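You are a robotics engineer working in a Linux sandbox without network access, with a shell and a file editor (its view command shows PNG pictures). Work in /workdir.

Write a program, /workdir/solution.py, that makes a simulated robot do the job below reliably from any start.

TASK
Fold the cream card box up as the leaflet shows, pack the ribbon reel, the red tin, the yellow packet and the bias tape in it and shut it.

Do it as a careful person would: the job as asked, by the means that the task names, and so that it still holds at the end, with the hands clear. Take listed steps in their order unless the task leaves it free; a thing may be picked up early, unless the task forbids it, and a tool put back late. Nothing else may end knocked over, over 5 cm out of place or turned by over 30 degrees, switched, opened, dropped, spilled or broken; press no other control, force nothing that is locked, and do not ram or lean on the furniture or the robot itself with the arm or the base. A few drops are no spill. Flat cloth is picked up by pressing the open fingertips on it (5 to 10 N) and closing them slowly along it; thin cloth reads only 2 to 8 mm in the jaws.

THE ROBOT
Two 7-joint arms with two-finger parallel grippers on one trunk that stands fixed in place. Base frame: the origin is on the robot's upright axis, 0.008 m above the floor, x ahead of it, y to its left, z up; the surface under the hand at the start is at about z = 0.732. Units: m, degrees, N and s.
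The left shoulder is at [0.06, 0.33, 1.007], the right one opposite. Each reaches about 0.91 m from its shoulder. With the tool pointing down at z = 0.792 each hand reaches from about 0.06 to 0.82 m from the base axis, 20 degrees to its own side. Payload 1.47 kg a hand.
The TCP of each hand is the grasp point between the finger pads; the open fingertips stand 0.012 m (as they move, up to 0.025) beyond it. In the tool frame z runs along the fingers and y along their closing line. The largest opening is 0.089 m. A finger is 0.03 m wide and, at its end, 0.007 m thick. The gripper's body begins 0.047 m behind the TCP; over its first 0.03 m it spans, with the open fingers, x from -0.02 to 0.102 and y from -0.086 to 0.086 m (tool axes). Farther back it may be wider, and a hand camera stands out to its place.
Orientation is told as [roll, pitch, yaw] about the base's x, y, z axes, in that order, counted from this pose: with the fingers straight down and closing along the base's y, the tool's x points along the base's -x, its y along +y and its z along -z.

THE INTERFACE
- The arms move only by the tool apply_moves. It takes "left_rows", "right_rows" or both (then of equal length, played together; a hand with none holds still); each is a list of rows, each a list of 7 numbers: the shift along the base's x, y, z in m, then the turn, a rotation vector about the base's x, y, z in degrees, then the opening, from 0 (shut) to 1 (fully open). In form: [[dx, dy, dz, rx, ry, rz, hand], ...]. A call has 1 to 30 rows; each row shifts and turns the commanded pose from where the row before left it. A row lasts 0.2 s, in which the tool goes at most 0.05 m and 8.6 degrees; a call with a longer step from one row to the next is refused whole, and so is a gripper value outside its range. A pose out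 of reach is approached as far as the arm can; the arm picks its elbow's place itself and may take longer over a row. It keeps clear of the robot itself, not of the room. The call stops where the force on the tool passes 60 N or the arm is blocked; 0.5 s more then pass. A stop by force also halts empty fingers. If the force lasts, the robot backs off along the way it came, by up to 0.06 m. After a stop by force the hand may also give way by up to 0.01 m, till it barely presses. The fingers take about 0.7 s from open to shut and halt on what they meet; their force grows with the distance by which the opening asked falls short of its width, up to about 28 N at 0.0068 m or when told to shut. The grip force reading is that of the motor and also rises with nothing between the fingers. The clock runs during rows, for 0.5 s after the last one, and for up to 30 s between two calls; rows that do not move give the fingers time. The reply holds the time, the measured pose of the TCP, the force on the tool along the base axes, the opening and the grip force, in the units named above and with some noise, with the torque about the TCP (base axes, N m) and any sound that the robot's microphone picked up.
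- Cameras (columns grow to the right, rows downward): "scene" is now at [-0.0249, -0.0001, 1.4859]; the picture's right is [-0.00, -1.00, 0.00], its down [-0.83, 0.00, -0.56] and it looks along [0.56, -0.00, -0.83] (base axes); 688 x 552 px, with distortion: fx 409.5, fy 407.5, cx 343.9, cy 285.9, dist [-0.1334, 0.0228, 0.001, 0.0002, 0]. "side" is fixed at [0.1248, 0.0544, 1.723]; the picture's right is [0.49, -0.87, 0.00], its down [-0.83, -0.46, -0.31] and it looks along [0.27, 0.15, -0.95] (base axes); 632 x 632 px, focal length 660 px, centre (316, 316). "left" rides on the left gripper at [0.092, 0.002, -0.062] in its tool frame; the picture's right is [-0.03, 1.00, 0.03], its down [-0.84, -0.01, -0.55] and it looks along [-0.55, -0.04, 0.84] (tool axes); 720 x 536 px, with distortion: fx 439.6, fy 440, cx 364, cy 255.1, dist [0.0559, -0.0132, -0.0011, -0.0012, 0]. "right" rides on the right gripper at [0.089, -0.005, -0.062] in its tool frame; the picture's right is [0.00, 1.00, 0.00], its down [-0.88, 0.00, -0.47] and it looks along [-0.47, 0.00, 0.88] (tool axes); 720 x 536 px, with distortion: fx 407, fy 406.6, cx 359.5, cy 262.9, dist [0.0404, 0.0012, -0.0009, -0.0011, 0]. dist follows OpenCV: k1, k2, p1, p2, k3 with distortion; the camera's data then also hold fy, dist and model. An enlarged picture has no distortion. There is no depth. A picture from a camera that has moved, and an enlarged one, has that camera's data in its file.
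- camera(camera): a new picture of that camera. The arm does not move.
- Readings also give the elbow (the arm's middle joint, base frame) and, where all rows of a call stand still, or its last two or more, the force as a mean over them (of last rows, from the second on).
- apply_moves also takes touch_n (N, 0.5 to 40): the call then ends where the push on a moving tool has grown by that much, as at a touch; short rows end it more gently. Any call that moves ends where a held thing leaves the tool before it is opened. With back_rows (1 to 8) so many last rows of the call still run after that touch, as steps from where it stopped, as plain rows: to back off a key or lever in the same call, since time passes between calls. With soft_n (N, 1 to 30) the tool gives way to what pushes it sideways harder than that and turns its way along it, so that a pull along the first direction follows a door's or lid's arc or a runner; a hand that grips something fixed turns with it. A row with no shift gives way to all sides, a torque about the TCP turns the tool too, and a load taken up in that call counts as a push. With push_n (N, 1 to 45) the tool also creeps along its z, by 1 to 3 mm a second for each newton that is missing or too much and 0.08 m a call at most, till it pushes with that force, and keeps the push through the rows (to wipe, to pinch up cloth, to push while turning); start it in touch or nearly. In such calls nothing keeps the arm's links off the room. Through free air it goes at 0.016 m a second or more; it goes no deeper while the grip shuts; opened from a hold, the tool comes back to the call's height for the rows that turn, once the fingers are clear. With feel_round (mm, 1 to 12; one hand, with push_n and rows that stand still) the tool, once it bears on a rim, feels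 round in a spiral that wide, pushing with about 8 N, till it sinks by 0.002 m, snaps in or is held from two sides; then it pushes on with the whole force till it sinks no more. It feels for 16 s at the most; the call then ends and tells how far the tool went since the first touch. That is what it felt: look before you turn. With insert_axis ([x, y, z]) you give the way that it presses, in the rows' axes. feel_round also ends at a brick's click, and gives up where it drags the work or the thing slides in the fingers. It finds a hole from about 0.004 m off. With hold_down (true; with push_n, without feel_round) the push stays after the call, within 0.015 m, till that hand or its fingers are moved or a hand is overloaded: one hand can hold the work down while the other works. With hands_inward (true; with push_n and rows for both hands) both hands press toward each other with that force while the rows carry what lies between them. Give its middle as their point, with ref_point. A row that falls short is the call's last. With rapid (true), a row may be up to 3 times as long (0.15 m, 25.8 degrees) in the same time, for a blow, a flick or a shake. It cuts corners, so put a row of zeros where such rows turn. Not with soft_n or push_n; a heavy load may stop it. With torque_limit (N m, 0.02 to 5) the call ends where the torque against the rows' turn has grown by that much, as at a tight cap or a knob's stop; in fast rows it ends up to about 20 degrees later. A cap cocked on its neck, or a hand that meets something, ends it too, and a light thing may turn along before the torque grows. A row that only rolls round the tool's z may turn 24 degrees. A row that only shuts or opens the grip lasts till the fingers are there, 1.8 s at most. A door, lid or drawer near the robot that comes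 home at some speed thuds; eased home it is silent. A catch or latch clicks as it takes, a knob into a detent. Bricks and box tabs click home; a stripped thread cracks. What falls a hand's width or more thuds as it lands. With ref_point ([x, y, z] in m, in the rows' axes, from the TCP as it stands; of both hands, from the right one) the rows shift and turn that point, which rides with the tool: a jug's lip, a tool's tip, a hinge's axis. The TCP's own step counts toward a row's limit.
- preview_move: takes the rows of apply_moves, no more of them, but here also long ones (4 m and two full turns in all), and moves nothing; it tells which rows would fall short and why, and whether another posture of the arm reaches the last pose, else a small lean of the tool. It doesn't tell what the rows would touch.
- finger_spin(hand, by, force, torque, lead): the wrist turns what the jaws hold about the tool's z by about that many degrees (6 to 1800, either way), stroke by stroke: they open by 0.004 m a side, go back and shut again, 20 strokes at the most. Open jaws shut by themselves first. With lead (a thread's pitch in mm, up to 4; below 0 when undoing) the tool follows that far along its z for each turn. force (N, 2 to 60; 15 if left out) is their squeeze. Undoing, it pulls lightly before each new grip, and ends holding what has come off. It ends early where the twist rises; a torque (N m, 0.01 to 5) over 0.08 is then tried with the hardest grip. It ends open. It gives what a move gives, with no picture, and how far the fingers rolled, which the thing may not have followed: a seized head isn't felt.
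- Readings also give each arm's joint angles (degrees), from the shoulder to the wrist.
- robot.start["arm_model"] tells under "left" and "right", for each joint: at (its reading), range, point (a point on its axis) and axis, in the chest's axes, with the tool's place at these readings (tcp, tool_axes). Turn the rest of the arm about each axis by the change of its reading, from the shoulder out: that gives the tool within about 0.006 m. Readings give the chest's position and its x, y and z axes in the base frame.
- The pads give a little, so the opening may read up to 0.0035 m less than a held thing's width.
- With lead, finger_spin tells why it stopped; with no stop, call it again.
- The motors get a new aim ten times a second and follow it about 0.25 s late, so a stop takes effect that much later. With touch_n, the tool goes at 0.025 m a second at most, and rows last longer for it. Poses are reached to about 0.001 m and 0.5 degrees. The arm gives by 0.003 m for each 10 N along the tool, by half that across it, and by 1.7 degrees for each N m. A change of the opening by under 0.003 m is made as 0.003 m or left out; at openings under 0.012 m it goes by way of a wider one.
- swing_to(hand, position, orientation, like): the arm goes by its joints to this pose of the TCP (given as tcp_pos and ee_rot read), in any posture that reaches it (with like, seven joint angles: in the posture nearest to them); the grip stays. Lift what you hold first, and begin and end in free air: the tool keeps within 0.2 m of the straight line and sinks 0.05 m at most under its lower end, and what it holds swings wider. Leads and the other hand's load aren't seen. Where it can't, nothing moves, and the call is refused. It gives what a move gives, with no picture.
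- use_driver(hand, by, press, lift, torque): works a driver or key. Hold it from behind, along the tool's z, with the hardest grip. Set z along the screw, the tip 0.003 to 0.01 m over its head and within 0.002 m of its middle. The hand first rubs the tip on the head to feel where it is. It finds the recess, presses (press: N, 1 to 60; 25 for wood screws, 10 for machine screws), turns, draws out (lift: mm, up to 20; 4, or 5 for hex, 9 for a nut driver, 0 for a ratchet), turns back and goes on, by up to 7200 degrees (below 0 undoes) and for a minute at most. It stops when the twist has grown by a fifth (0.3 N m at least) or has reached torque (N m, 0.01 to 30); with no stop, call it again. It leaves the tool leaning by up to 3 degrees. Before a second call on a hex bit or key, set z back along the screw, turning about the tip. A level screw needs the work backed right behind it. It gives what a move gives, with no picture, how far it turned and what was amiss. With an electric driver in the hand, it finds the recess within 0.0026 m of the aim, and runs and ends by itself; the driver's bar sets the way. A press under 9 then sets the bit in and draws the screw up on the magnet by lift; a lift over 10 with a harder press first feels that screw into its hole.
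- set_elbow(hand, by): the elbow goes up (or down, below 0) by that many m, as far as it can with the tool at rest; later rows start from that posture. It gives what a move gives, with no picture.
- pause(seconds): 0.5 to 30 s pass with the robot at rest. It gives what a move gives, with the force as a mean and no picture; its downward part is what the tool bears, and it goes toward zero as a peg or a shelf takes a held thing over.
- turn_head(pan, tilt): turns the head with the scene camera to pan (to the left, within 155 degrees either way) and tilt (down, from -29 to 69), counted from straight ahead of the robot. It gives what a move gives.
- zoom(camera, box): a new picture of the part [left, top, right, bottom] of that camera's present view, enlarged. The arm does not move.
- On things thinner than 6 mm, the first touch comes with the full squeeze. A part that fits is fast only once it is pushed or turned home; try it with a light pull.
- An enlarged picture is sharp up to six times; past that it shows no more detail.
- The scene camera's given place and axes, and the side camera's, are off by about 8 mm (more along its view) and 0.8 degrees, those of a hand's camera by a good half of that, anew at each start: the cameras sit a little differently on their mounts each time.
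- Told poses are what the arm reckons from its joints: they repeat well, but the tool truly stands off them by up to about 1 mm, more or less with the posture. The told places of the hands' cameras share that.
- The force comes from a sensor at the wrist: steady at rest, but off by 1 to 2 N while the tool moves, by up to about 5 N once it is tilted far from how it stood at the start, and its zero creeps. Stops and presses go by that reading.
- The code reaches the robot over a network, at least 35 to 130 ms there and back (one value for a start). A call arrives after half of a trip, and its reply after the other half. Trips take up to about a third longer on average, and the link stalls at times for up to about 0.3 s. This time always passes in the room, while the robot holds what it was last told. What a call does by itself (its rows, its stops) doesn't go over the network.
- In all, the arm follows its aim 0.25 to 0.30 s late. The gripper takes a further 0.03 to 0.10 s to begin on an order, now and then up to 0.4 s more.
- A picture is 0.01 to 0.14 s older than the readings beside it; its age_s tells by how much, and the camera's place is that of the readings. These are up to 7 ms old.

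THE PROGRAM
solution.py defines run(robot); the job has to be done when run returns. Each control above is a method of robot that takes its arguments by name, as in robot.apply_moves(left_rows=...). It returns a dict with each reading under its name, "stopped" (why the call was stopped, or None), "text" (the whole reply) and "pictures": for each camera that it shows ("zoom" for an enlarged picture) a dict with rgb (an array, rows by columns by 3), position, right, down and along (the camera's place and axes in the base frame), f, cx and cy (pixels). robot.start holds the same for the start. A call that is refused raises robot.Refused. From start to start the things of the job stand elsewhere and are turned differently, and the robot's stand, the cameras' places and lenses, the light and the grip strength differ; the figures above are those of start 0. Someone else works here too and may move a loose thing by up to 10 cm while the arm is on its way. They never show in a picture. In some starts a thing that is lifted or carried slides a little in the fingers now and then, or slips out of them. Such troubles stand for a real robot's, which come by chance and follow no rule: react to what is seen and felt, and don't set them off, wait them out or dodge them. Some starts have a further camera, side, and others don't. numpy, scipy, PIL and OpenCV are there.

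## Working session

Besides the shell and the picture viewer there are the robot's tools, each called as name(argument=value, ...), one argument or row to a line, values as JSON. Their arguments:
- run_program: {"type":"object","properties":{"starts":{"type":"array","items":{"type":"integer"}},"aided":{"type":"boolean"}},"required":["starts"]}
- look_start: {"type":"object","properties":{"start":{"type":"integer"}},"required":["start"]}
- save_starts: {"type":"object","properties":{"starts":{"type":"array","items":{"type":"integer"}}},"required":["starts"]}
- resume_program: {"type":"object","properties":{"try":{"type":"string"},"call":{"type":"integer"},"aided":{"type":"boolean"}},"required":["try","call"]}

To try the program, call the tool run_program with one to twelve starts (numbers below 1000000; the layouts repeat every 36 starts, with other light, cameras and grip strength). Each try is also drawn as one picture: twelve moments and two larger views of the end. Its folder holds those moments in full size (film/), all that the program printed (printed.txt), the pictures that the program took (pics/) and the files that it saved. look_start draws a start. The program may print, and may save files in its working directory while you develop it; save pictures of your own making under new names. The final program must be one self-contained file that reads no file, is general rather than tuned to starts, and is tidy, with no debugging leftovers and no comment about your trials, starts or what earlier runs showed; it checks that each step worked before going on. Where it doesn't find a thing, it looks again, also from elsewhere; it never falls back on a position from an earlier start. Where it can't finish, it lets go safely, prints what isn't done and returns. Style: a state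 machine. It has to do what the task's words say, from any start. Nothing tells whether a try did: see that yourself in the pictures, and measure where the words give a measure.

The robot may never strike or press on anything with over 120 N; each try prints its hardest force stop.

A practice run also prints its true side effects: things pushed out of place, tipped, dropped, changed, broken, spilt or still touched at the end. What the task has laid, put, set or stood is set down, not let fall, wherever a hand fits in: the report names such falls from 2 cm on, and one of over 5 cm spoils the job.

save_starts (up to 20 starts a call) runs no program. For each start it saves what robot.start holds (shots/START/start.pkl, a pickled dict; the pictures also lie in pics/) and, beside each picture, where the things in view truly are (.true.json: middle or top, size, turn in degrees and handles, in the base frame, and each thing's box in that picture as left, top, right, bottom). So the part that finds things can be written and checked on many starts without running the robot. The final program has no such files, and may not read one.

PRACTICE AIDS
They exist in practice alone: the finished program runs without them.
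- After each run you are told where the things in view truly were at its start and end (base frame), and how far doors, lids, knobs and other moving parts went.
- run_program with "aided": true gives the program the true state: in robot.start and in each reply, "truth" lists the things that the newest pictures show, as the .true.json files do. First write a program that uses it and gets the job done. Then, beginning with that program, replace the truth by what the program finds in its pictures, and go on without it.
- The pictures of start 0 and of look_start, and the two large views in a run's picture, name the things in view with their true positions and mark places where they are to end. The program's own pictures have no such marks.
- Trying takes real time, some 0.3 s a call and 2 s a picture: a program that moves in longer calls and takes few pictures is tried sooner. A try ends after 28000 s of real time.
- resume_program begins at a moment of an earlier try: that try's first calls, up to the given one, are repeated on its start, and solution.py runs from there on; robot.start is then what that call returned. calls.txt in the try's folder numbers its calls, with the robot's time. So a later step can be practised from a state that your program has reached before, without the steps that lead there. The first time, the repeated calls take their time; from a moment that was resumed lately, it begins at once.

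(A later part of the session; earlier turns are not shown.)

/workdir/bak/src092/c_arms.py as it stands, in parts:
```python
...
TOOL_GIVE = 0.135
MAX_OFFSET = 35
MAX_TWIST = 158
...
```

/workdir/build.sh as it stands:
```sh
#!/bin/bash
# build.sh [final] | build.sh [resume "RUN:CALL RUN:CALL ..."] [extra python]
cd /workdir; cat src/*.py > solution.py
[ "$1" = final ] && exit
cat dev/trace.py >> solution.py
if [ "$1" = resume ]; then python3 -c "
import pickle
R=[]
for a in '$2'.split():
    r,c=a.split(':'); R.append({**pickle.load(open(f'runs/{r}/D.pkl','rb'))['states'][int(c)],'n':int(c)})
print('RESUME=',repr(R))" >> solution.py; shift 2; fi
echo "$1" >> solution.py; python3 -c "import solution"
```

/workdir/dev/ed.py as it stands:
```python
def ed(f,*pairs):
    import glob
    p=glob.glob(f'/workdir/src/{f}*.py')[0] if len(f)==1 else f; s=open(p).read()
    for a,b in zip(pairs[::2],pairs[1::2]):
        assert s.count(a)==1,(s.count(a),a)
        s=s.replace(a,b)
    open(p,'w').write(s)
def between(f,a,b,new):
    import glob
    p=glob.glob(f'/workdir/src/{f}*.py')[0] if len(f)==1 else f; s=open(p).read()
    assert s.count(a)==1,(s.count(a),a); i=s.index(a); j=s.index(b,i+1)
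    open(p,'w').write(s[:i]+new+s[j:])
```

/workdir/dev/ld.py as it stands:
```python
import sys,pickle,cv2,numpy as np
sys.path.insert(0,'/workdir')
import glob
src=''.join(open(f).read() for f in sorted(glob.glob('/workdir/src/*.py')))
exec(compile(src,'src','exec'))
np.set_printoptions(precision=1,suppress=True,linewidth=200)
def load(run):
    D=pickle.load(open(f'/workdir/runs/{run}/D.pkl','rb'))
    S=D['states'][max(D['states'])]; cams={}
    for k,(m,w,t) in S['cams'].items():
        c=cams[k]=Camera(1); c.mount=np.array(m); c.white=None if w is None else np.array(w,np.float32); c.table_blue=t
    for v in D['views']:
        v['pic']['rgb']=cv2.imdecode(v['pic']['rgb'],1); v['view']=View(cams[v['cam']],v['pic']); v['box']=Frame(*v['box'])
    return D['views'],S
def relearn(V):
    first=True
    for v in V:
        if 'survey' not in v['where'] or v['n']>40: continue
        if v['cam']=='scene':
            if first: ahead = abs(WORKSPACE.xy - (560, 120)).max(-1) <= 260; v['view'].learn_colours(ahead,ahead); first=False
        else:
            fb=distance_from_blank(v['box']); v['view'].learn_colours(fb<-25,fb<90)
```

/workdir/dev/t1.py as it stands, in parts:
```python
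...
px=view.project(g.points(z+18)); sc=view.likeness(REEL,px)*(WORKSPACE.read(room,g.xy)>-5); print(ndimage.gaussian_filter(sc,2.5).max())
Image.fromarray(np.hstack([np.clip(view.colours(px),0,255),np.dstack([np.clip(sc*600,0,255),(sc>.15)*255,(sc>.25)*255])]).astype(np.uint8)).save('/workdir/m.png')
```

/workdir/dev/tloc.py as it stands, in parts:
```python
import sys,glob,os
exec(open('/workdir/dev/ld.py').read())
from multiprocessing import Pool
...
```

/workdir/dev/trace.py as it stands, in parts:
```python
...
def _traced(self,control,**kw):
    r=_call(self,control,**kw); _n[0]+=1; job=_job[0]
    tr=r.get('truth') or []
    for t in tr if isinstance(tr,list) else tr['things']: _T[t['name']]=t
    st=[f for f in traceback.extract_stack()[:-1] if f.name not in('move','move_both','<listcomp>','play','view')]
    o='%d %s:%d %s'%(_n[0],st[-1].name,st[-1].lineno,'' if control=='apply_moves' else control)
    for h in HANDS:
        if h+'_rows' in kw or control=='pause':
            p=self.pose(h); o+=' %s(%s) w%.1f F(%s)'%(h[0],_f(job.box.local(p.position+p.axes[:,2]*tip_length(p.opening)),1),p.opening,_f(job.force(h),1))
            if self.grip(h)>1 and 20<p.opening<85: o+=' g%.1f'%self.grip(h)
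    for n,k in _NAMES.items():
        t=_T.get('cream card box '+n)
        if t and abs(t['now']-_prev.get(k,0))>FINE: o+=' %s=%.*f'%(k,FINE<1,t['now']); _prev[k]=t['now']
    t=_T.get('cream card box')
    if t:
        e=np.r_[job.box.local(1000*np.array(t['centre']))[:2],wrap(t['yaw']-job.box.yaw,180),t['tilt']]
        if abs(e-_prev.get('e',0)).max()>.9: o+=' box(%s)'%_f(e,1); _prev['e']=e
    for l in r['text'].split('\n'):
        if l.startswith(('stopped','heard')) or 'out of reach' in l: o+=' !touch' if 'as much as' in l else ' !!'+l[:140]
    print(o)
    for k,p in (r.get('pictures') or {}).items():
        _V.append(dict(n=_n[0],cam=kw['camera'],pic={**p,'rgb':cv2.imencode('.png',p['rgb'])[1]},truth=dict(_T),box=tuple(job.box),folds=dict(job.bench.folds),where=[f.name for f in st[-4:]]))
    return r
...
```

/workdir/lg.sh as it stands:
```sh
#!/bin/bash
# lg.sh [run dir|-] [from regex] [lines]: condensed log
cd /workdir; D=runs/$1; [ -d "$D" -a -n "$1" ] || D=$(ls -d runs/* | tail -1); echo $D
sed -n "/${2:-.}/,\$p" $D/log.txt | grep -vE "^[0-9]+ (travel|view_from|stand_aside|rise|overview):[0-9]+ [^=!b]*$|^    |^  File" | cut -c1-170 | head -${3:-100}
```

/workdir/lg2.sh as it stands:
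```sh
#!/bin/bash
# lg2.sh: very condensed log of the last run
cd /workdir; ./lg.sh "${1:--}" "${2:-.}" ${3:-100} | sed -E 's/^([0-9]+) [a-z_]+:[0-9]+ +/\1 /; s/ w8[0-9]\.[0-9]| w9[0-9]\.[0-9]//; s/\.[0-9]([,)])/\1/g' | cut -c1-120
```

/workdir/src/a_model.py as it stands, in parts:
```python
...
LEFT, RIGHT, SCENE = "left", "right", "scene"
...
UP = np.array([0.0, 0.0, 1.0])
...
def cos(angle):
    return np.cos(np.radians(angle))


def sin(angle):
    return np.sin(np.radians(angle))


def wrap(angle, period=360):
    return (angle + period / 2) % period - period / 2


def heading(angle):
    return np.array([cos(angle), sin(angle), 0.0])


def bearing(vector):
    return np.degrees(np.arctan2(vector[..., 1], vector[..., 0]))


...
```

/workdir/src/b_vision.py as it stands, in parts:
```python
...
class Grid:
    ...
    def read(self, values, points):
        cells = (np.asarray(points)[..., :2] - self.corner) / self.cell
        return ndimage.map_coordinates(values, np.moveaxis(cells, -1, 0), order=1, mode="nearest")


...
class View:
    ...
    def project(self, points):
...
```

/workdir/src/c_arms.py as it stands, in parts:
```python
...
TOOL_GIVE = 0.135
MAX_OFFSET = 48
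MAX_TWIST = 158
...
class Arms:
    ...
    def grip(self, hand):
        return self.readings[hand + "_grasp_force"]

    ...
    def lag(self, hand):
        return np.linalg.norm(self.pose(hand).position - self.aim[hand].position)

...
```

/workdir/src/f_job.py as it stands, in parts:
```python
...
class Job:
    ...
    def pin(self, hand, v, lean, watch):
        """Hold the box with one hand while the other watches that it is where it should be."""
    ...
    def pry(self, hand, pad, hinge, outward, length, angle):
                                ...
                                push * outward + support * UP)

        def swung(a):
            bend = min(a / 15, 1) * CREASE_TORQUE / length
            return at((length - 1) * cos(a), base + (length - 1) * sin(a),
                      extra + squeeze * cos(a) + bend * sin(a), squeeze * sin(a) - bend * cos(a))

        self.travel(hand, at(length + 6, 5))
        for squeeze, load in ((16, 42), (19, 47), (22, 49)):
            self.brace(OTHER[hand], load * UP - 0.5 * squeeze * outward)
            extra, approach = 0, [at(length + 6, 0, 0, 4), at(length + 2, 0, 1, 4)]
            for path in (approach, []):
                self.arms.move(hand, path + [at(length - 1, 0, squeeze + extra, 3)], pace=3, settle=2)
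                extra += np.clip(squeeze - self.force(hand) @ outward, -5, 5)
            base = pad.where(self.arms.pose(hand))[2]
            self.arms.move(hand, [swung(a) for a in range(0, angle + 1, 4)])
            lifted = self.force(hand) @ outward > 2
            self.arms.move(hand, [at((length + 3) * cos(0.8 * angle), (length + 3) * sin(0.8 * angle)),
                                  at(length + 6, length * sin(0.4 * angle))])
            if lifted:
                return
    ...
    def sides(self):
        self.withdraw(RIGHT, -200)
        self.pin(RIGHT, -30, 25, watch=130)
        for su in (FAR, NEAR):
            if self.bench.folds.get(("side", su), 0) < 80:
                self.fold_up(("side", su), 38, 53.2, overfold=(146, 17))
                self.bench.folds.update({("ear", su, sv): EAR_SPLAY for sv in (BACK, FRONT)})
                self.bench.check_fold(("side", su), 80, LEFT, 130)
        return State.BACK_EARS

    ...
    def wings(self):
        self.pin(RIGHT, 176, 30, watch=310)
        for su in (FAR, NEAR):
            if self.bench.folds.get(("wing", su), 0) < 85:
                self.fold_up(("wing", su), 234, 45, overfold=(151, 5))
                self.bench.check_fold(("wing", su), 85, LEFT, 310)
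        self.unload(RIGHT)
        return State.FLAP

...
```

resume_program(
  try="079_start61",
  call=237,
  aided=true,
)

```text
start 61: the program ran to its end; ended at 556 s after 27 calls; force stops 0; side effects: notions box lid is still touched; picture: runs/095_start61/film.png
truly, at the start (base frame, m): cream card box middle [0.482, 0.165, 0.732], turned 35.0 degrees; ribbon reel middle [0.433, -0.058, 0.74], turned -30.0 degrees; cream card box inside top [0.481, 0.167, 0.733], turned 35.0 degrees; red tin middle [0.654, -0.01, 0.74], turned 158.0 degrees; yellow packet middle [0.646, -0.14, 0.739], turned -105.0 degrees; bias tape middle [0.549, -0.07, 0.74], turned -50.0 degrees; cream card box inner wall middle [0.579, 0.028, 0.732], turned to -0.0 degrees (shut 90.0, open 0.0); cream card box back wall middle [0.419, 0.253, 0.732], turned to -0.0 degrees (shut 90.0, open 0.0); cream card box wall top middle [0.562, 0.052, 0.732], turned to -0.0 degrees (shut 90.0, open 0.0); cream card box left back ear middle [0.328, 0.187, 0.732], turned to 0.0 degrees (shut 90.0, open 0.0); cream card box left front ear middle [0.452, 0.012, 0.732], turned to -0.0 degrees (shut 90.0, open 0.0); cream card box left side middle [0.39, 0.1, 0.732], turned to -0.0 degrees (shut 90.0, open 0.0); cream card box front wall middle [0.545, 0.077, 0.732], turned to -0.0 degrees (shut 90.0, open 0.0); cream card box lid middle [0.36, 0.337, 0.732], turned to -0.0 degrees (shut 90.0, open 0.0); cream card box right back ear middle [0.512, 0.318, 0.732], turned to 0.0 degrees (shut 90.0, open 0.0); cream card box left lid wing middle [0.274, 0.281, 0.732], turned to 0.0 degrees (shut 90.0, open 0.0)
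truly, at the end (base frame, m): cream card box middle [0.482, 0.012, 0.732], turned 6.0 degrees; ribbon reel middle [0.456, -0.155, 0.74], turned -31.0 degrees; cream card box inside top [0.482, 0.014, 0.733], turned 6.0 degrees; red tin middle [0.651, -0.059, 0.74], turned 158.0 degrees; yellow packet middle [0.646, -0.14, 0.739], turned -105.0 degrees; bias tape middle [0.549, -0.168, 0.74], turned -72.0 degrees; cream card box left lid wing middle [0.359, 0.216, 0.732], turned to 0.2 degrees (shut 90.0, open 0.0); cream card box lid middle [0.462, 0.223, 0.732], turned to 0.0 degrees (shut 90.0, open 0.0); cream card box back wall middle [0.472, 0.12, 0.732], turned to -0.0 degrees (shut 90.0, open 0.0); cream card box right lid wing middle [0.543, 0.234, 0.752], turned to 91.1 degrees (shut 90.0, open 0.0); cream card box left back ear middle [0.417, 0.084, 0.759], turned to 91.7 degrees (shut 90.0, open 0.0); cream card box right back ear middle [0.532, 0.095, 0.759], turned to 90.9 degrees (shut 90.0, open 0.0); cream card box lid flap middle [0.452, 0.321, 0.732], turned to 0.0 degrees (shut 90.0, open 0.0); cream card box left side middle [0.396, 0.004, 0.759], turned to 89.0 degrees (shut 90.0, open 0.0); cream card box right side middle [0.569, 0.021, 0.759], turned to 89.0 degrees (shut 90.0, open 0.0); cream card box inner wall middle [0.49, -0.062, 0.76], turned to 94.7 degrees (shut 90.0, open 0.0)
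truly, parts that move: cream card box inner wall turns from 90 (shut) to 0 (open) degrees: -0 at the start, -0 to 116.5 on the way, 94.7 at the end; cream card box back wall turns from 90 (shut) to 0 (open) degrees: -0 at the start, -0.1 to -0 on the way, -0 at the end; cream card box wall top turns from 90 (shut) to 0 (open) degrees: -0 at the start, -0 to 87.2 on the way, 84.5 at the end; cream card box left back ear turns from 90 (shut) to 0 (open) degrees: 0 at the start, -20.8 to 172 on the way, 91.7 at the end; cream card box left front ear turns from 90 (shut) to 0 (open) degrees: -0 at the start, -20.8 to 172 on the way, 89.6 at the end; cream card box left side turns from 90 (shut) to 0 (open) degrees: -0 at the start, -0 to 143.7 on the way, 89 at the end; cream card box front wall turns from 90 (shut) to 0 (open) degrees: -0 at the start, -0 to 90.6 on the way, 89.5 at the end; cream card box lid turns from 90 (shut) to 0 (open) degrees: -0 at the start, -0 to 0.1 on the way, 0 at the end
```

```bash
cd /workdir && ./lg2.sh - . 70 | grep -v "  #" | cut -c1-100
```

```text
runs/095_start61
== wings call 237 t 499.5
238 l(0,310,179) F(0,-0,0) Sr=89 Sl=89 EFr=90 EFl=90 F=90 T=84 I=95 box(0,1,0,0)
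240 r(-1,177,108) w0.0 F(-0,0,1) EBr=91 EBl=92 box(1,-0,0,0)
242 r(-0,175,9) w0.0 F(-1,-1,18)
243 r(-0,174,9) w0.0 F(-2,-1,35)
244 r(-0,174,9) w0.0 F(-0,-0,36)
250 r(-0,174,9) w0.0 F(-7,-0,42)
251 l(81,234,1) F(14,0,4)
252 l(81,234,1) F(15,0,4)
253 l(66,235,33) F(13,2,7) Wr=46 box(3,-0,1,0)
254 l(88,234,16) F(-0,0,0) Wr=19
255 l(36,235,37) F(4,-0,0) Wr=90
256 l(10,234,21) F(3,-1,3) Wr=152
257 pause l(9,234,20) F(3,-1,3) r(-1,174,9) w0.0 F(-8,0,42)
258 l(55,235,33) F(0,-0,0) Wr=91
261 l(-88,234,117) F(0,-0,0) box(1,-0,0,0)
263 r(-0,174,9) w0.0 F(4,-1,42)
264 r(-0,174,10) w0.0 F(7,-0,42) box(0,-0,0,0) !!stopped in row 3 (right hand): the arm was blocked;
Setback in folding up the lid's wings: the move was stopped: stopped in row 3 (right hand): the arm 
Traceback (most recent call last):
RuntimeError: no retry
END Sr=89 Sl=89 EFr=90 EFl=90 EBr=91 EBl=92 F=90 T=84 I=95 B=-0 L=0 Wr=91 Wl=0 Fl=0
```

```bash
cd /workdir; grep -l "hold_down" -r bak dev runs/*/calls.txt runs/*/*.py 2>/dev/null | head; grep -h "blocked" runs/095_start61/log.txt | head -2; tail -3 runs/095_start61/calls.txt | cut -c1-400
```

```text
runs/006_start0/solution.py
runs/007_start0/solution.py
runs/017_start22/solution.py
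runs/018_start22/solution.py
runs/019_start22/solution.py
runs/020_start22/solution.py
runs/021_start22/solution.py
runs/022_start22/solution.py
runs/023_start22/solution.py
runs/024_start22/solution.py
264 bear:592  r(-0.8,174.7,10.6) w0.0 F(7.1,-0.7,42.1) box(0.6,-0.5,0.7,0.0) !!stopped in row 3 (right hand): the arm was blocked; the commanded pose is now the measured one
Setback in folding up the lid's wings: the move was stopped: stopped in row 3 (right hand): the arm was blocked; the commanded pose is now the measured one.
262 552.5 s apply_moves
263 554.1 s apply_moves
264 555.9 s apply_moves
```

```bash
cd /workdir && python3 - <<'E'
exec(open('/workdir/dev/ed.py').read())
ed('c','MAX_OFFSET = 48','MAX_OFFSET = 39')
ed('f','self.pin(RIGHT, 176, 30, watch=310)','self.pin(RIGHT, 170, 36, watch=310)','("wing", su), 234, 45','("wing", su), 216, 45')
ed('/workdir/dev/trace.py',"            if self.grip(h)>1","            if self.lag(h)>25: o+=' lag%.0f'%self.lag(h)\n            if self.grip(h)>1")
E
./build.sh resume "079_start61:237 079_start61:74" "ONCE(); STOP='pack'"; sed -n 1,60p src/d_plan.py
```

```text
# ---------------------------------------------------------------- planning the table

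# Zones are lists of rectangles in the box frame: half width in u, least and greatest v.
# reaches: a hand, a point that it works at, its facing there, its greatest distance from the shoulder.
# supports: a point, and how far inside the free table top it has to lie.
# brink: a point that is pried at, on the table or beyond it, but not at its very edge.
Stage = namedtuple("Stage", "card work reaches supports brink")
TRAY_STAGE = Stage(
    card=[(143, -142, 158), (100, -212, 0), (130, 0, 335)],
    work=[(165, -160, 160), (100, -205, 0), (35, -228, 0)],
    reaches=[(RIGHT, (86, -48), -90, 690), (RIGHT, (0, -30), -90, 640), (RIGHT, (-86, -48), -90, 690),
             (LEFT, (130, 40), 90, 690), (LEFT, (0, 45), 90, 640), (LEFT, (-100, 38), 90, 690)],
    supports=[((0, -60), 85), ((0, 60), 85), ((0, -138), 50), ((0, 200), 20),
              ((165, -160), 15), ((165, 0), 15), ((165, 160), 15), ((130, 280), 15), ((65, 335), 10)],
    brink=(-143, 38))
LID_STAGE = Stage(
    card=[(95, -110, 135), (130, 135, 335)],
    work=[(155, 200, 280), (35, 0, 355)],
    reaches=[(RIGHT, (0, 168), -90, 650), (LEFT, (90, 238), 90, 690), (LEFT, (-90, 238), 90, 690),
             (LEFT, (0, 380), 0, 690), (LEFT, (0, 0), 0, 690)],
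    supports=[((0, -60), 85), ((0, 60), 85), ((0, 168), 60), ((0, 280), 30),
              ((100, -90), 20), ((155, 140), 15), ((155, 280), 15), ((65, 355), 10)],
    brink=(-130, 238))
MIN_REACH, UPRIGHT_REACH = 270, 670


def outside(zone, place, points):
    """How far points lie outside a zone; place is x, y, z and yaw, each a number or an array."""
    x, y, _, yaw = place
    dx, dy = points[..., 0] - x, points[..., 1] - y
    u, v = dx * cos(yaw) + dy * sin(yaw), dy * cos(yaw) - dx * sin(yaw)
    return np.min([np.hypot(np.maximum(abs(u) - half, 0), v - np.clip(v, low, high))
                   for half, low, high in zone], axis=0)


def clearance(stage, box, place, points):
    """How clear points stay of sliding the box to a place and of working on it there."""
    way = [[a + share * (b - a) for a, b in zip(box, place)] for share in np.linspace(0, 1, 6)]
    return np.min([outside(stage.work, place, points)]
                  + [outside(stage.card, step, points) for step in way], axis=0)


def choose_place(stage, box, room, items):
    """Where the box should lie for a stage: in reach, on the table, with little to clear away."""
    grid = np.mgrid[330:700:10, -150:300:10, -45:46:5].reshape(3, -1)
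    x, y, yaw = np.c_[(box.x, box.y, box.yaw), grid]

    def spot(u, v):
        return np.stack([x + u * cos(yaw) - v * sin(yaw), y + u * sin(yaw) + v * cos(yaw), 0 * x], -1)

    fault = sum(np.maximum(margin - WORKSPACE.read(room, spot(*point)), 0)
                for point, margin in stage.supports)
    fault += np.maximum(20 - abs(WORKSPACE.read(room, spot(*stage.brink))), 0)
    for hand, point, facing, reach in stage.reaches:
        distance = span(spot(*point) - SHOULDER[hand])
        fault += abs(distance - np.clip(distance, MIN_REACH, reach))
        fault += 5 * np.maximum(abs(wrist_twist(hand, spot(*point), yaw + facing)) - MAX_TWIST, 0)
    slide = np.hypot(x - box.x, y - box.y) + 2 * abs(yaw - box.yaw)
```

resume_program(
  try="079_start61",
  call=237,
  aided=true,
)

```text
start 61: the program ran to its end; ended at 554 s after 26 calls; force stops 0; side effects: notions box lid is still touched; picture: runs/096_start61/film.png
truly, at the start (base frame, m): cream card box middle [0.482, 0.165, 0.732], turned 35.0 degrees; ribbon reel middle [0.433, -0.058, 0.74], turned -30.0 degrees; cream card box inside top [0.481, 0.167, 0.733], turned 35.0 degrees; red tin middle [0.654, -0.01, 0.74], turned 158.0 degrees; yellow packet middle [0.646, -0.14, 0.739], turned -105.0 degrees; bias tape middle [0.549, -0.07, 0.74], turned -50.0 degrees; cream card box inner wall middle [0.579, 0.028, 0.732], turned to -0.0 degrees (shut 90.0, open 0.0); cream card box back wall middle [0.419, 0.253, 0.732], turned to -0.0 degrees (shut 90.0, open 0.0); cream card box wall top middle [0.562, 0.052, 0.732], turned to -0.0 degrees (shut 90.0, open 0.0); cream card box left back ear middle [0.328, 0.187, 0.732], turned to 0.0 degrees (shut 90.0, open 0.0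); cream card box left front ear middle [0.452, 0.012, 0.732], turned to -0.0 degrees (shut 90.0, open 0.0); cream card box left side middle [0.39, 0.1, 0.732], turned to -0.0 degrees (shut 90.0, open 0.0); cream card box front wall middle [0.545, 0.077, 0.732], turned to -0.0 degrees (shut 90.0, open 0.0); cream card box lid middle [0.36, 0.337, 0.732], turned to -0.0 degrees (shut 90.0, open 0.0); cream card box right back ear middle [0.512, 0.318, 0.732], turned to 0.0 degrees (shut 90.0, open 0.0); cream card box left lid wing middle [0.274, 0.281, 0.732], turned to 0.0 degrees (shut 90.0, open 0.0)
truly, at the end (base frame, m): cream card box middle [0.481, 0.012, 0.732], turned 5.0 degrees; ribbon reel middle [0.456, -0.155, 0.74], turned -31.0 degrees; cream card box inside top [0.481, 0.014, 0.733], turned 5.0 degrees; red tin middle [0.651, -0.059, 0.74], turned 158.0 degrees; yellow packet middle [0.646, -0.14, 0.739], turned -105.0 degrees; bias tape middle [0.549, -0.168, 0.74], turned -72.0 degrees; cream card box left lid wing middle [0.36, 0.217, 0.732], turned to 0.2 degrees (shut 90.0, open 0.0); cream card box back wall middle [0.472, 0.12, 0.732], turned to -0.0 degrees (shut 90.0, open 0.0); cream card box lid middle [0.462, 0.222, 0.732], turned to 0.0 degrees (shut 90.0, open 0.0); cream card box left back ear middle [0.417, 0.084, 0.759], turned to 91.7 degrees (shut 90.0, open 0.0); cream card box right back ear middle [0.532, 0.095, 0.759], turned to 90.9 degrees (shut 90.0, open 0.0); cream card box right lid wing middle [0.542, 0.233, 0.752], turned to 94.0 degrees (shut 90.0, open 0.0); cream card box lid flap middle [0.454, 0.32, 0.732], turned to 0.0 degrees (shut 90.0, open 0.0); cream card box left side middle [0.395, 0.004, 0.759], turned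 to 89.0 degrees (shut 90.0, open 0.0); cream card box right side middle [0.568, 0.02, 0.759], turned to 89.0 degrees (shut 90.0, open 0.0); cream card box inner wall middle [0.488, -0.062, 0.76], turned to 94.7 degrees (shut 90.0, open 0.0)
truly, parts that move: cream card box inner wall turns from 90 (shut) to 0 (open) degrees: -0 at the start, -0 to 94.7 on the way, 94.7 at the end; cream card box back wall turns from 90 (shut) to 0 (open) degrees: -0 at the start, -0.1 to -0 on the way, -0 at the end; cream card box wall top turns from 90 (shut) to 0 (open) degrees: -0 at the start, -0 to 84.5 on the way, 84.5 at the end; cream card box left back ear turns from 90 (shut) to 0 (open) degrees: 0 at the start, 0 to 91.7 on the way, 91.7 at the end; cream card box left front ear turns from 90 (shut) to 0 (open) degrees: -0 at the start, -0 to 89.6 on the way, 89.6 at the end; cream card box left side turns from 90 (shut) to 0 (open) degrees: -0 at the start, -0 to 89.1 on the way, 89 at the end; cream card box front wall turns from 90 (shut) to 0 (open) degrees: -0 at the start, -0 to 89.5 on the way, 89.5 at the end; cream card box lid turns from 90 (shut) to 0 (open) degrees: -0 at the start, -0 to 0.1 on the way, 0 at the end
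```

```bash
cd /workdir && ./lg2.sh - . 70 | grep -v "  #" | cut -c1-100
```

```text
runs/096_start61
== wings call 237 t 499.5
238 l(0,310,178) F(-0,-0,0) lag61 Sr=89 Sl=89 EBl=92 F=90 T=84 I=95 box(0,1,0,0)
239 camera EFr=90 EFl=90
240 r(-0,170,110) w0.0 F(-0,-0,1) lag295 EBr=91 box(1,0,0,0)
242 r(-0,170,11) w0.0 F(-1,-1,19)
243 r(-0,170,10) w0.0 F(-2,-2,36)
244 r(-0,170,10) w0.0 F(-1,-1,36) lag29
249 r(-1,170,11) w0.0 F(-7,0,41) lag30
250 l(82,216,1) F(16,-0,3)
251 l(82,216,1) F(16,-0,3)
252 l(66,216,34) F(12,1,7) lag38 Wr=48
253 l(88,216,17) F(0,-0,1) lag33 Wr=20
254 l(36,217,37) F(4,-0,0) lag56 Wr=92
255 l(8,215,20) F(3,0,3) lag31 Wr=155
256 pause l(6,215,20) F(2,-0,3) r(-2,170,11) w0.0 F(-8,-0,42) lag33 Wr=159
257 l(54,216,33) F(0,-0,0) lag50 Wr=94
262 r(-0,170,11) w0.0 F(3,-2,43) lag33
263 r(-1,170,11) w0.0 F(6,-0,41) lag39 box(0,-0,0,0) !!stopped in row 3 (right hand): the arm was bl
Setback in folding up the lid's wings: the move was stopped: stopped in row 3 (right hand): the arm 
Traceback (most recent call last):
RuntimeError: no retry
END Sr=89 Sl=89 EFr=90 EFl=90 EBr=91 EBl=92 F=90 T=84 I=95 B=-0 L=0 Wr=94 Wl=0 Fl=0
```

```bash
cd /workdir && ls runs/096_start61/film runs/096_start61/pics | head -30; python3 -c "
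from PIL import Image
im=Image.open('runs/096_start61/film.png'); print(im.size)"
```

```text
runs/096_start61/film:
00_499s.png
01_499s.png
02_526s.png
03_526s.png
04_526s.png
05_526s.png
06_554s.png
07_554s.png
08_554s.png
09_554s.png
10_554s.png
11_554s.png

runs/096_start61/pics:
282_right.json
282_right.png
284_left.json
284_left.png
291_left.json
291_left.png
305_left.json
305_left.png
(1280, 1000)
```

View /workdir/runs/096_start61/film.png

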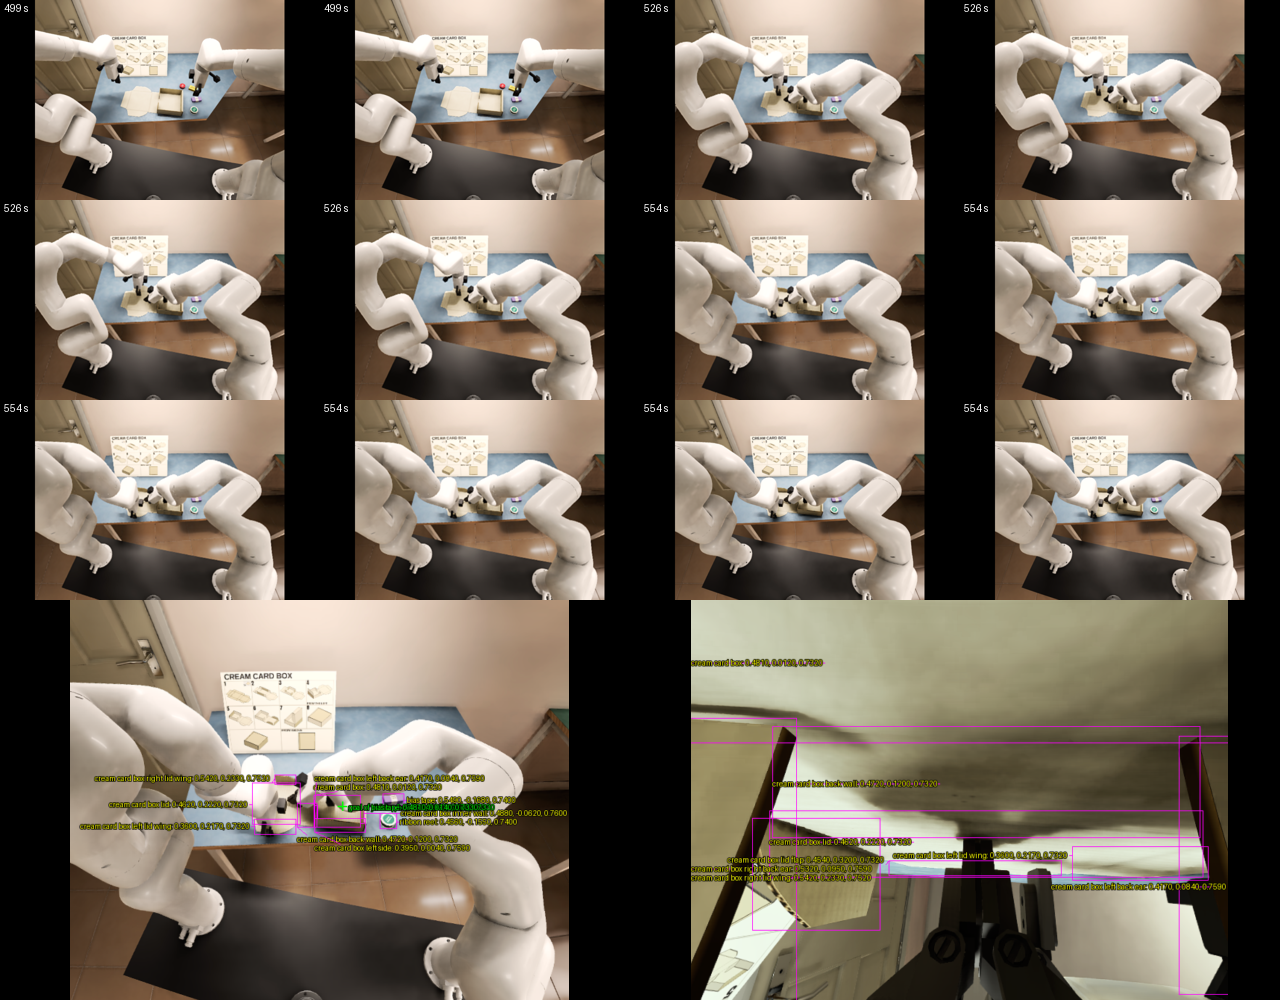

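```bash
cd /workdir && python3 - <<'E'
exec(open('/workdir/dev/ed.py').read())
ed('c','MAX_OFFSET = 39','MAX_OFFSET = 35')
ed('f','self.pin(RIGHT, 170, 36, watch=310)','self.pin(RIGHT, 168, 29, watch=310)','("wing", su), 216, 45','("wing", su), 212, 45','((16, 42), (19, 47), (22, 49))','((15, 38), (18, 42), (21, 45))')
ed('/workdir/dev/trace.py',"            if self.lag(h)>25: o+=' lag%.0f'%self.lag(h)\n","")
E
./build.sh resume "079_start61:237 079_start61:74" "ONCE(); STOP='flap'"
```

```text
(no output)
```

resume_program(
  try="079_start61",
  call=237,
  aided=true,
)

```text
start 61: the program ran to its end; ended at 616 s after 56 calls; force stops 0; side effects: notions box lid is still touched; picture: runs/097_start61/film.png
truly, at the start (base frame, m): cream card box middle [0.482, 0.165, 0.732], turned 35.0 degrees; ribbon reel middle [0.433, -0.058, 0.74], turned -30.0 degrees; cream card box inside top [0.481, 0.167, 0.733], turned 35.0 degrees; red tin middle [0.654, -0.01, 0.74], turned 158.0 degrees; yellow packet middle [0.646, -0.14, 0.739], turned -105.0 degrees; bias tape middle [0.549, -0.07, 0.74], turned -50.0 degrees; cream card box inner wall middle [0.579, 0.028, 0.732], turned to -0.0 degrees (shut 90.0, open 0.0); cream card box back wall middle [0.419, 0.253, 0.732], turned to -0.0 degrees (shut 90.0, open 0.0); cream card box wall top middle [0.562, 0.052, 0.732], turned to -0.0 degrees (shut 90.0, open 0.0); cream card box left back ear middle [0.328, 0.187, 0.732], turned to 0.0 degrees (shut 90.0, open 0.0); cream card box left front ear middle [0.452, 0.012, 0.732], turned to -0.0 degrees (shut 90.0, open 0.0); cream card box left side middle [0.39, 0.1, 0.732], turned to -0.0 degrees (shut 90.0, open 0.0); cream card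 box front wall middle [0.545, 0.077, 0.732], turned to -0.0 degrees (shut 90.0, open 0.0); cream card box lid middle [0.36, 0.337, 0.732], turned to -0.0 degrees (shut 90.0, open 0.0); cream card box right back ear middle [0.512, 0.318, 0.732], turned to 0.0 degrees (shut 90.0, open 0.0); cream card box left lid wing middle [0.274, 0.281, 0.732], turned to 0.0 degrees (shut 90.0, open 0.0)
truly, at the end (base frame, m): cream card box middle [0.478, 0.011, 0.732], turned 3.0 degrees; ribbon reel middle [0.456, -0.155, 0.74], turned -31.0 degrees; cream card box inside top [0.478, 0.013, 0.733], turned 3.0 degrees; red tin middle [0.651, -0.059, 0.74], turned 158.0 degrees; yellow packet middle [0.646, -0.14, 0.739], turned -105.0 degrees; bias tape middle [0.549, -0.168, 0.74], turned -72.0 degrees; cream card box back wall middle [0.473, 0.119, 0.732], turned to -0.0 degrees (shut 90.0, open 0.0); cream card box lid middle [0.467, 0.222, 0.732], turned to 0.0 degrees (shut 90.0, open 0.0); cream card box left back ear middle [0.417, 0.085, 0.759], turned to 91.7 degrees (shut 90.0, open 0.0); cream card box left lid wing middle [0.385, 0.221, 0.752], turned to 89.1 degrees (shut 90.0, open 0.0); cream card box right back ear middle [0.532, 0.092, 0.759], turned to 90.8 degrees (shut 90.0, open 0.0); cream card box right lid wing middle [0.548, 0.23, 0.752], turned to 91.4 degrees (shut 90.0, open 0.0); cream card box lid flap middle [0.462, 0.32, 0.732], turned to 0.0 degrees (shut 90.0, open 0.0); cream card box left side middle [0.392, 0.006, 0.759], turned to 89.0 degrees (shut 90.0, open 0.0); cream card box right side middle [0.565, 0.016, 0.759], turned to 89.0 degrees (shut 90.0, open 0.0); cream card box inner wall middle [0.482, -0.063, 0.76], turned to 94.7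 degrees (shut 90.0, open 0.0)
truly, parts that move: cream card box inner wall turns from 90 (shut) to 0 (open) degrees: -0 at the start, -0 to 94.7 on the way, 94.7 at the end; cream card box back wall turns from 90 (shut) to 0 (open) degrees: -0 at the start, -0.1 to -0 on the way, -0 at the end; cream card box wall top turns from 90 (shut) to 0 (open) degrees: -0 at the start, -0 to 84.5 on the way, 84.5 at the end; cream card box left back ear turns from 90 (shut) to 0 (open) degrees: 0 at the start, 0 to 91.7 on the way, 91.7 at the end; cream card box left front ear turns from 90 (shut) to 0 (open) degrees: -0 at the start, -0 to 89.6 on the way, 89.6 at the end; cream card box left side turns from 90 (shut) to 0 (open) degrees: -0 at the start, -0 to 89.1 on the way, 89 at the end; cream card box front wall turns from 90 (shut) to 0 (open) degrees: -0 at the start, -0 to 89.5 on the way, 89.5 at the end; cream card box lid turns from 90 (shut) to 0 (open) degrees: -0 at the start, -0 to 0.1 on the way, 0 at the end
```

```bash
cd /workdir && ./lg2.sh - . 70 | grep -v "  #" | cut -c1-100
```

```text
runs/097_start61
== wings call 237 t 499.5
238 l(0,310,178) F(-0,-0,0) Sr=89 Sl=89 EBl=92 F=90 T=84 I=95 box(0,1,0,0)
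239 camera EFr=90 EFl=90
240 r(-0,168,108) w0.0 F(-0,0,1) EBr=91 box(1,0,0,0)
242 r(-0,169,9) w0.0 F(-3,-1,20) box(2,0,0,0)
243 r(-0,168,9) w0.0 F(-1,-1,36)
248 r(-1,168,9) w0.0 F(-5,0,36)
249 r(-1,168,9) w0.0 F(-7,0,37)
250 l(82,212,1) F(14,-0,2)
251 l(82,212,1) F(14,-0,2)
252 l(67,212,34) F(11,1,7) Wr=47
253 l(89,212,17) F(0,-0,0) Wr=19
254 l(37,212,37) F(4,-0,0) Wr=91
255 l(9,211,21) F(3,-0,3) Wr=153
256 pause l(9,211,21) F(3,-0,3) r(-1,168,9) w0.0 F(-8,0,38) Wr=154
257 l(55,212,34) F(0,-0,0) Wr=92
260 l(-88,211,118) F(0,-0,1) box(1,-0,0,0)
262 r(-0,168,9) w0.0 F(4,-1,37)
263 r(-0,168,9) w0.0 F(6,-0,36)
264 l(-80,212,1) F(-12,0,2) box(0,-0,0,0)
265 l(-80,212,2) F(-13,1,0)
266 l(-57,210,36) F(0,-0,0) Wl=2 box(0,-0,-0,0)
267 l(-88,211,17) F(-0,-0,1)
268 r(-0,168,9) w0.0 F(7,0,35)
269 r(-0,168,9) w0.0 F(5,-1,36)
270 r(-0,168,9) w0.0 F(5,-1,36)
271 r(-0,168,9) w0.0 F(7,-0,35)
272 r(-0,168,9) w0.0 F(6,-0,36)
273 l(-79,212,2) F(-12,0,1) box(-0,-0,-0,0)
274 l(-77,212,3) F(-13,1,1) box(-0,-1,-0,0)
275 l(-54,211,37) F(0,-0,1) Wl=17 box(-1,-1,-1,0)
276 l(-88,211,18) F(0,-0,1)
277 r(-0,167,9) w0.0 F(8,0,35)
278 r(-0,167,9) w0.0 F(8,0,35)
279 r(-0,167,9) w0.0 F(7,-1,35)
280 r(-0,167,9) w0.0 F(6,-1,36)
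281 r(-0,167,9) w0.0 F(6,-1,36)
282 l(-75,211,4) F(-9,-1,3) Wl=19
283 l(-74,211,4) F(-13,-1,4) box(-2,-0,-1,0)
284 l(-55,212,38) F(-2,-0,-0) Wl=61
285 l(-87,213,18) F(0,-0,1) Wl=28
286 l(-34,212,37) F(-2,-1,0) Wl=90
287 l(-7,211,22) F(-1,-1,4) Wl=150
288 pause l(-7,211,22) F(-1,-1,4) r(-0,167,9) w0.0 F(7,0,35)
289 l(-54,211,34) F(0,-0,0) Wl=89
293 r(-2,169,9) w0.0 F(-0,-0,3) box(0,0,0,0)
The box is folded, packed and shut.
END Sr=89 Sl=89 EFr=90 EFl=90 EBr=91 EBl=92 F=90 T=84 I=95 B=-0 L=0 Wr=91 Wl=89 Fl=0
```

```bash
cd /workdir && python3 - <<'E'
exec(open('/workdir/dev/ed.py').read())
s=open('/workdir/src/f_job.py').read().replace('self.pin(RIGHT, -30, 25, watch=130)','self.pin(RIGHT, -30, 29, watch=130)'); open('/workdir/src/f_job.py','w').write(s)
ed('f','("side", su), 38, 53.2','("side", su), 16, 53.2','("wing", su), 212, 45','("wing", su), 214, 45','((15, 38), (18, 42), (21, 45))','((16, 39), (19, 43), (21, 45))','squeeze + extra, 3)]','squeeze + extra, 4)]')
ed('d','(LEFT, (-100, 38), 90, 690)','(LEFT, (-100, 16), 90, 690)','brink=(-143, 38)','brink=(-143, 16)','(155, 200, 280)','(155, 175, 255)','(LEFT, (90, 238), 90, 690), (LEFT, (-90, 238), 90, 690)','(LEFT, (90, 214), 90, 690), (LEFT, (-90, 214), 90, 690)','brink=(-130, 238)','brink=(-130, 214)')
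E
./build.sh resume "079_start61:237 079_start61:74" "ONCE(); STOP='front_ears'"
```

```text
(no output)
```

resume_program(
  try="079_start61",
  call=74,
  aided=true,
)

```text
start 61: the program ran to its end; ended at 272 s after 59 calls; force stops 0; side effects: none; picture: runs/098_start61/film.png
truly, at the start (base frame, m): cream card box middle [0.482, 0.165, 0.732], turned 35.0 degrees; ribbon reel middle [0.433, -0.058, 0.74], turned -30.0 degrees; cream card box inside top [0.481, 0.167, 0.733], turned 35.0 degrees; red tin middle [0.654, -0.01, 0.74], turned 158.0 degrees; yellow packet middle [0.646, -0.14, 0.739], turned -105.0 degrees; bias tape middle [0.549, -0.07, 0.74], turned -50.0 degrees; cream card box inner wall middle [0.579, 0.028, 0.732], turned to -0.0 degrees (shut 90.0, open 0.0); cream card box back wall middle [0.419, 0.253, 0.732], turned to -0.0 degrees (shut 90.0, open 0.0); cream card box wall top middle [0.562, 0.052, 0.732], turned to -0.0 degrees (shut 90.0, open 0.0); cream card box left back ear middle [0.328, 0.187, 0.732], turned to 0.0 degrees (shut 90.0, open 0.0); cream card box left front ear middle [0.452, 0.012, 0.732], turned to -0.0 degrees (shut 90.0, open 0.0); cream card box left side middle [0.39, 0.1, 0.732], turned to -0.0 degrees (shut 90.0, open 0.0); cream card box front wall middle [0.545, 0.077, 0.732], turned to -0.0 degrees (shut 90.0, open 0.0); cream card box lid middle [0.36, 0.337, 0.732], turned to -0.0 degrees (shut 90.0, open 0.0); cream card box right back ear middle [0.512, 0.318, 0.732], turned to 0.0 degrees (shut 90.0, open 0.0); cream card box left lid wing middle [0.274, 0.281, 0.732], turned to 0.0 degrees (shut 90.0, open 0.0)
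truly, at the end (base frame, m): cream card box middle [0.477, 0.163, 0.732], turned 6.0 degrees; ribbon reel middle [0.456, -0.155, 0.74], turned -31.0 degrees; cream card box inside top [0.477, 0.165, 0.734], turned 6.0 degrees; red tin middle [0.651, -0.059, 0.74], turned 158.0 degrees; yellow packet middle [0.646, -0.14, 0.739], turned -105.0 degrees; bias tape middle [0.549, -0.168, 0.74], turned -72.0 degrees; cream card box inner wall middle [0.494, -0.003, 0.732], turned to 0.1 degrees (shut 90.0, open 0.0); cream card box wall top middle [0.491, 0.026, 0.732], turned to 0.2 degrees (shut 90.0, open 0.0); cream card box right back ear middle [0.528, 0.246, 0.76], turned to 92.1 degrees (shut 90.0, open 0.0); cream card box front wall middle [0.488, 0.056, 0.732], turned to 0.1 degrees (shut 90.0, open 0.0); cream card box left back ear middle [0.411, 0.234, 0.76], turned to 92.9 degrees (shut 90.0, open 0.0); cream card box left front ear middle [0.394, 0.048, 0.758], turned to -13.4 degrees (shut 90.0, open 0.0); cream card box right front ear middle [0.582, 0.067, 0.758], turned to -13.1 degrees (shut 90.0, open 0.0); cream card box back wall middle [0.466, 0.271, 0.732], turned to 0.0 degrees (shut 90.0, open 0.0); cream card box lid middle [0.456, 0.374, 0.732], turned to -0.0 degrees (shut 90.0, open 0.0); cream card box right side middle [0.565, 0.172, 0.759], turned to 87.2 degrees (shut 90.0, open 0.0)
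truly, parts that move: cream card box inner wall turns from 90 (shut) to 0 (open) degrees: -0 at the start, -0 to 0.1 on the way, 0.1 at the end; cream card box back wall turns from 90 (shut) to 0 (open) degrees: -0 at the start, -0 to -0 on the way, 0 at the end; cream card box wall top turns from 90 (shut) to 0 (open) degrees: -0 at the start, -0 to 0.3 on the way, 0.2 at the end; cream card box left back ear turns from 90 (shut) to 0 (open) degrees: 0 at the start, -28.7 to 171.7 on the way, 92.9 at the end; cream card box left front ear turns from 90 (shut) to 0 (open) degrees: -0 at the start, -28.8 to -0 on the way, -13.4 at the end; cream card box left side turns from 90 (shut) to 0 (open) degrees: -0 at the start, -0 to 147.1 on the way, 87.3 at the end; cream card box front wall turns from 90 (shut) to 0 (open) degrees: -0 at the start, -0 to 0.9 on the way, 0.1 at the end; cream card box lid turns from 90 (shut) to 0 (open) degrees: -0 at the start, -0 to -0 on the way, -0 at the end
```

```bash
cd /workdir && ./lg2.sh - . 70 | grep -v "  #" | cut -c1-100 | sed -n '1,/== back_ears/p;/END/p'
```

```text
runs/098_start61
== sides call 74 t 135.1
80 r(-0,-29,9) w0.0 F(-0,-2,17) box(1,0,0,0)
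81 r(-1,-30,9) w0.0 F(0,-2,33)
82 r(-1,-30,9) w0.0 F(-1,-1,36)
87 r(-1,-30,9) w0.0 F(-7,0,38)
88 l(92,16,1) F(13,1,2) box(-2,-0,1,0)
89 l(92,16,1) F(16,1,2)
90 l(74,17,40) F(11,1,7) Sr=48 box(-2,-0,2,0)
91 l(100,16,21) F(0,-0,0) Sr=20
92 l(39,17,47) F(3,-1,-0) Sr=91
93 l(7,15,28) F(9,-0,10) Sr=145 EFr=-22 EBr=-22
94 pause l(6,15,27) F(9,-0,8) r(-2,-31,9) w0.0 F(-8,-1,39) Sr=147 EFr=-28 EBr=-28
95 l(59,15,44) F(0,-0,0) Sr=87 EFr=-13 EBr=-13
99 l(-101,16,118) F(0,-0,0) box(0,0,0,0)
101 r(0,-31,9) w0.0 F(5,-1,40)
102 r(0,-31,9) w0.0 F(7,-0,39)
103 l(-93,16,2) F(-13,0,3) box(1,-0,-0,0)
104 l(-92,16,2) F(-14,0,3)
105 l(-74,17,40) F(-12,2,7) Sl=46 box(2,-0,-0,0)
106 l(-100,16,20) F(0,-0,0) Sl=19
107 l(-39,16,44) F(-3,-0,-1) Sl=91
108 l(-8,16,27) F(-8,-1,13) Sl=146 EFl=-25 EBl=-25
109 pause l(-7,16,27) F(-6,-1,11) r(1,-31,9) w0.0 F(8,-0,38) EFl=-29 EBl=-29
110 l(-59,16,43) F(0,-0,-0) Sl=87 EFl=-13 EBl=-13
== back_ears call 112 t 220.4
END Sr=87 Sl=87 EFr=-13 EFl=-13 EBr=92 EBl=93 F=0 T=0 I=0 B=0 L=-0 Wr=0 Wl=0
```

```bash
cd /workdir; python3 - <<'E'
import json,glob
d=json.load(open(glob.glob('shots/3/pics/*scene.true.json')[0]))
T=d if isinstance(d,list) else d['things']
print([t['name'] for t in T])
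E
ls runs/001*/pics runs/002*/pics 2>/dev/null | grep png | head -20
```

```text
['cream card box', 'ribbon reel', 'cream card box inside', 'red tin', 'yellow packet', 'bias tape', 'cream card box right front ear', 'cream card box inner wall', 'cream card box wall top', 'cream card box right side', 'cream card box front wall', 'cream card box back wall', 'cream card box right back ear', 'cream card box left side', 'cream card box left front ear', 'leaflet']
```

```bash
cd /workdir && cat > dev/leaf.py <<'E'
exec(open('/workdir/dev/ld.py').read())
import json
from PIL import Image
ims=[];ids=[]
for d in sorted(glob.glob('/workdir/runs/0[67][5679]_start*')):
    run=d.split('/')[-1]
    try: V,S=load(run)
    except Exception: continue
    v=V[0] if V else None
    if not v or v['cam']!='scene' or 'leaflet' not in v['truth'] or v['n']>5: continue
    t=v['truth']['leaflet']
    if not ims: print(t)
    c=1000*np.array(t['centre']); yaw=wrap(t['yaw']+90,180)
    yaw=yaw if abs(wrap(yaw-bearing(c)))<50 else wrap(t['yaw'],180)
    r=heading(yaw-90); up=heading(yaw)*sin(27)+UP*cos(27)
    a,b=np.meshgrid(np.linspace(-230,230,250),np.linspace(165,-165,180))
    px=v['view'].project(c+a[...,None]*r+b[...,None]*up)
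    im=cv2.remap(v['pic']['rgb'],px.astype(np.float32),None,cv2.INTER_CUBIC)
    cv2.putText(im,run[9:],(2,175),0,.5,(255,0,0),1); ims.append(im)
ims=ims[:36]; ims+= [ims[0]*0]*(-len(ims)%6)
Image.fromarray(np.vstack([np.hstack(ims[i:i+6]) for i in range(0,len(ims),6)])).save('/workdir/m.png')
E
python3 dev/leaf.py
```

```text
{'name': 'leaflet', 'centre': [0.831, -0.112, 0.878], 'size': [0.42, 0.193, 0.265], 'yaw': -122.0, 'tilt': 0, 'foot_top_z': [0.746, 1.011]}
```

View /workdir/m.png

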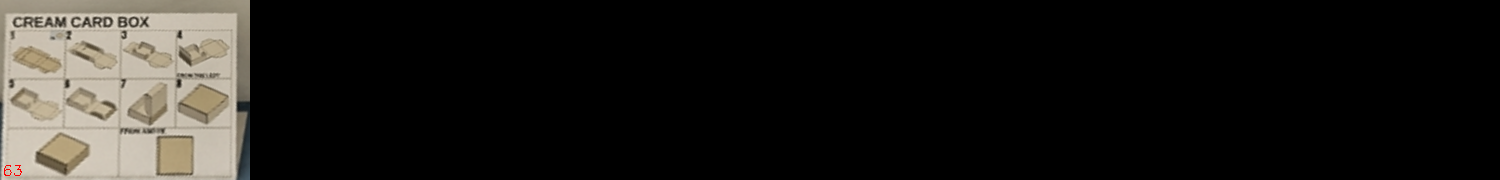

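```bash
cd /workdir && python3 - <<'E'
exec(open('/workdir/dev/ed.py').read())
ed('/workdir/dev/leaf.py',"    if not v or v['cam']!='scene' or 'leaflet' not in v['truth'] or v['n']>5: continue\n    t=v['truth']['leaflet']",
"""    if not v or v['cam']!='scene' or v['n']>5: continue
    t=V[-1]['truth'].get('leaflet'); k=int(run[9:])%36
    for f in [f for n in (k,k+108) for f in glob.glob(f'/workdir/shots/{n}/pics/*.true.json')]:
        T=json.load(open(f)); t=t or next((x for x in (T if isinstance(T,list) else T['things']) if x['name']=='leaflet'),None)
    if not t: print('none',run); continue""")
E
python3 dev/leaf.py
```

```text
none 067_start0
{'name': 'leaflet', 'centre': [0.788, 0.12, 0.867], 'size': [0.42, 0.193, 0.265], 'yaw': -108.0, 'tilt': 0, 'foot_top_z': [0.734, 0.999], 'box': [391, 261, 632, 536]}
none 067_start22
none 075_start11
none 075_start2
none 075_start4
none 075_start9
none 076_start55
none 076_start56
none 079_start62
```

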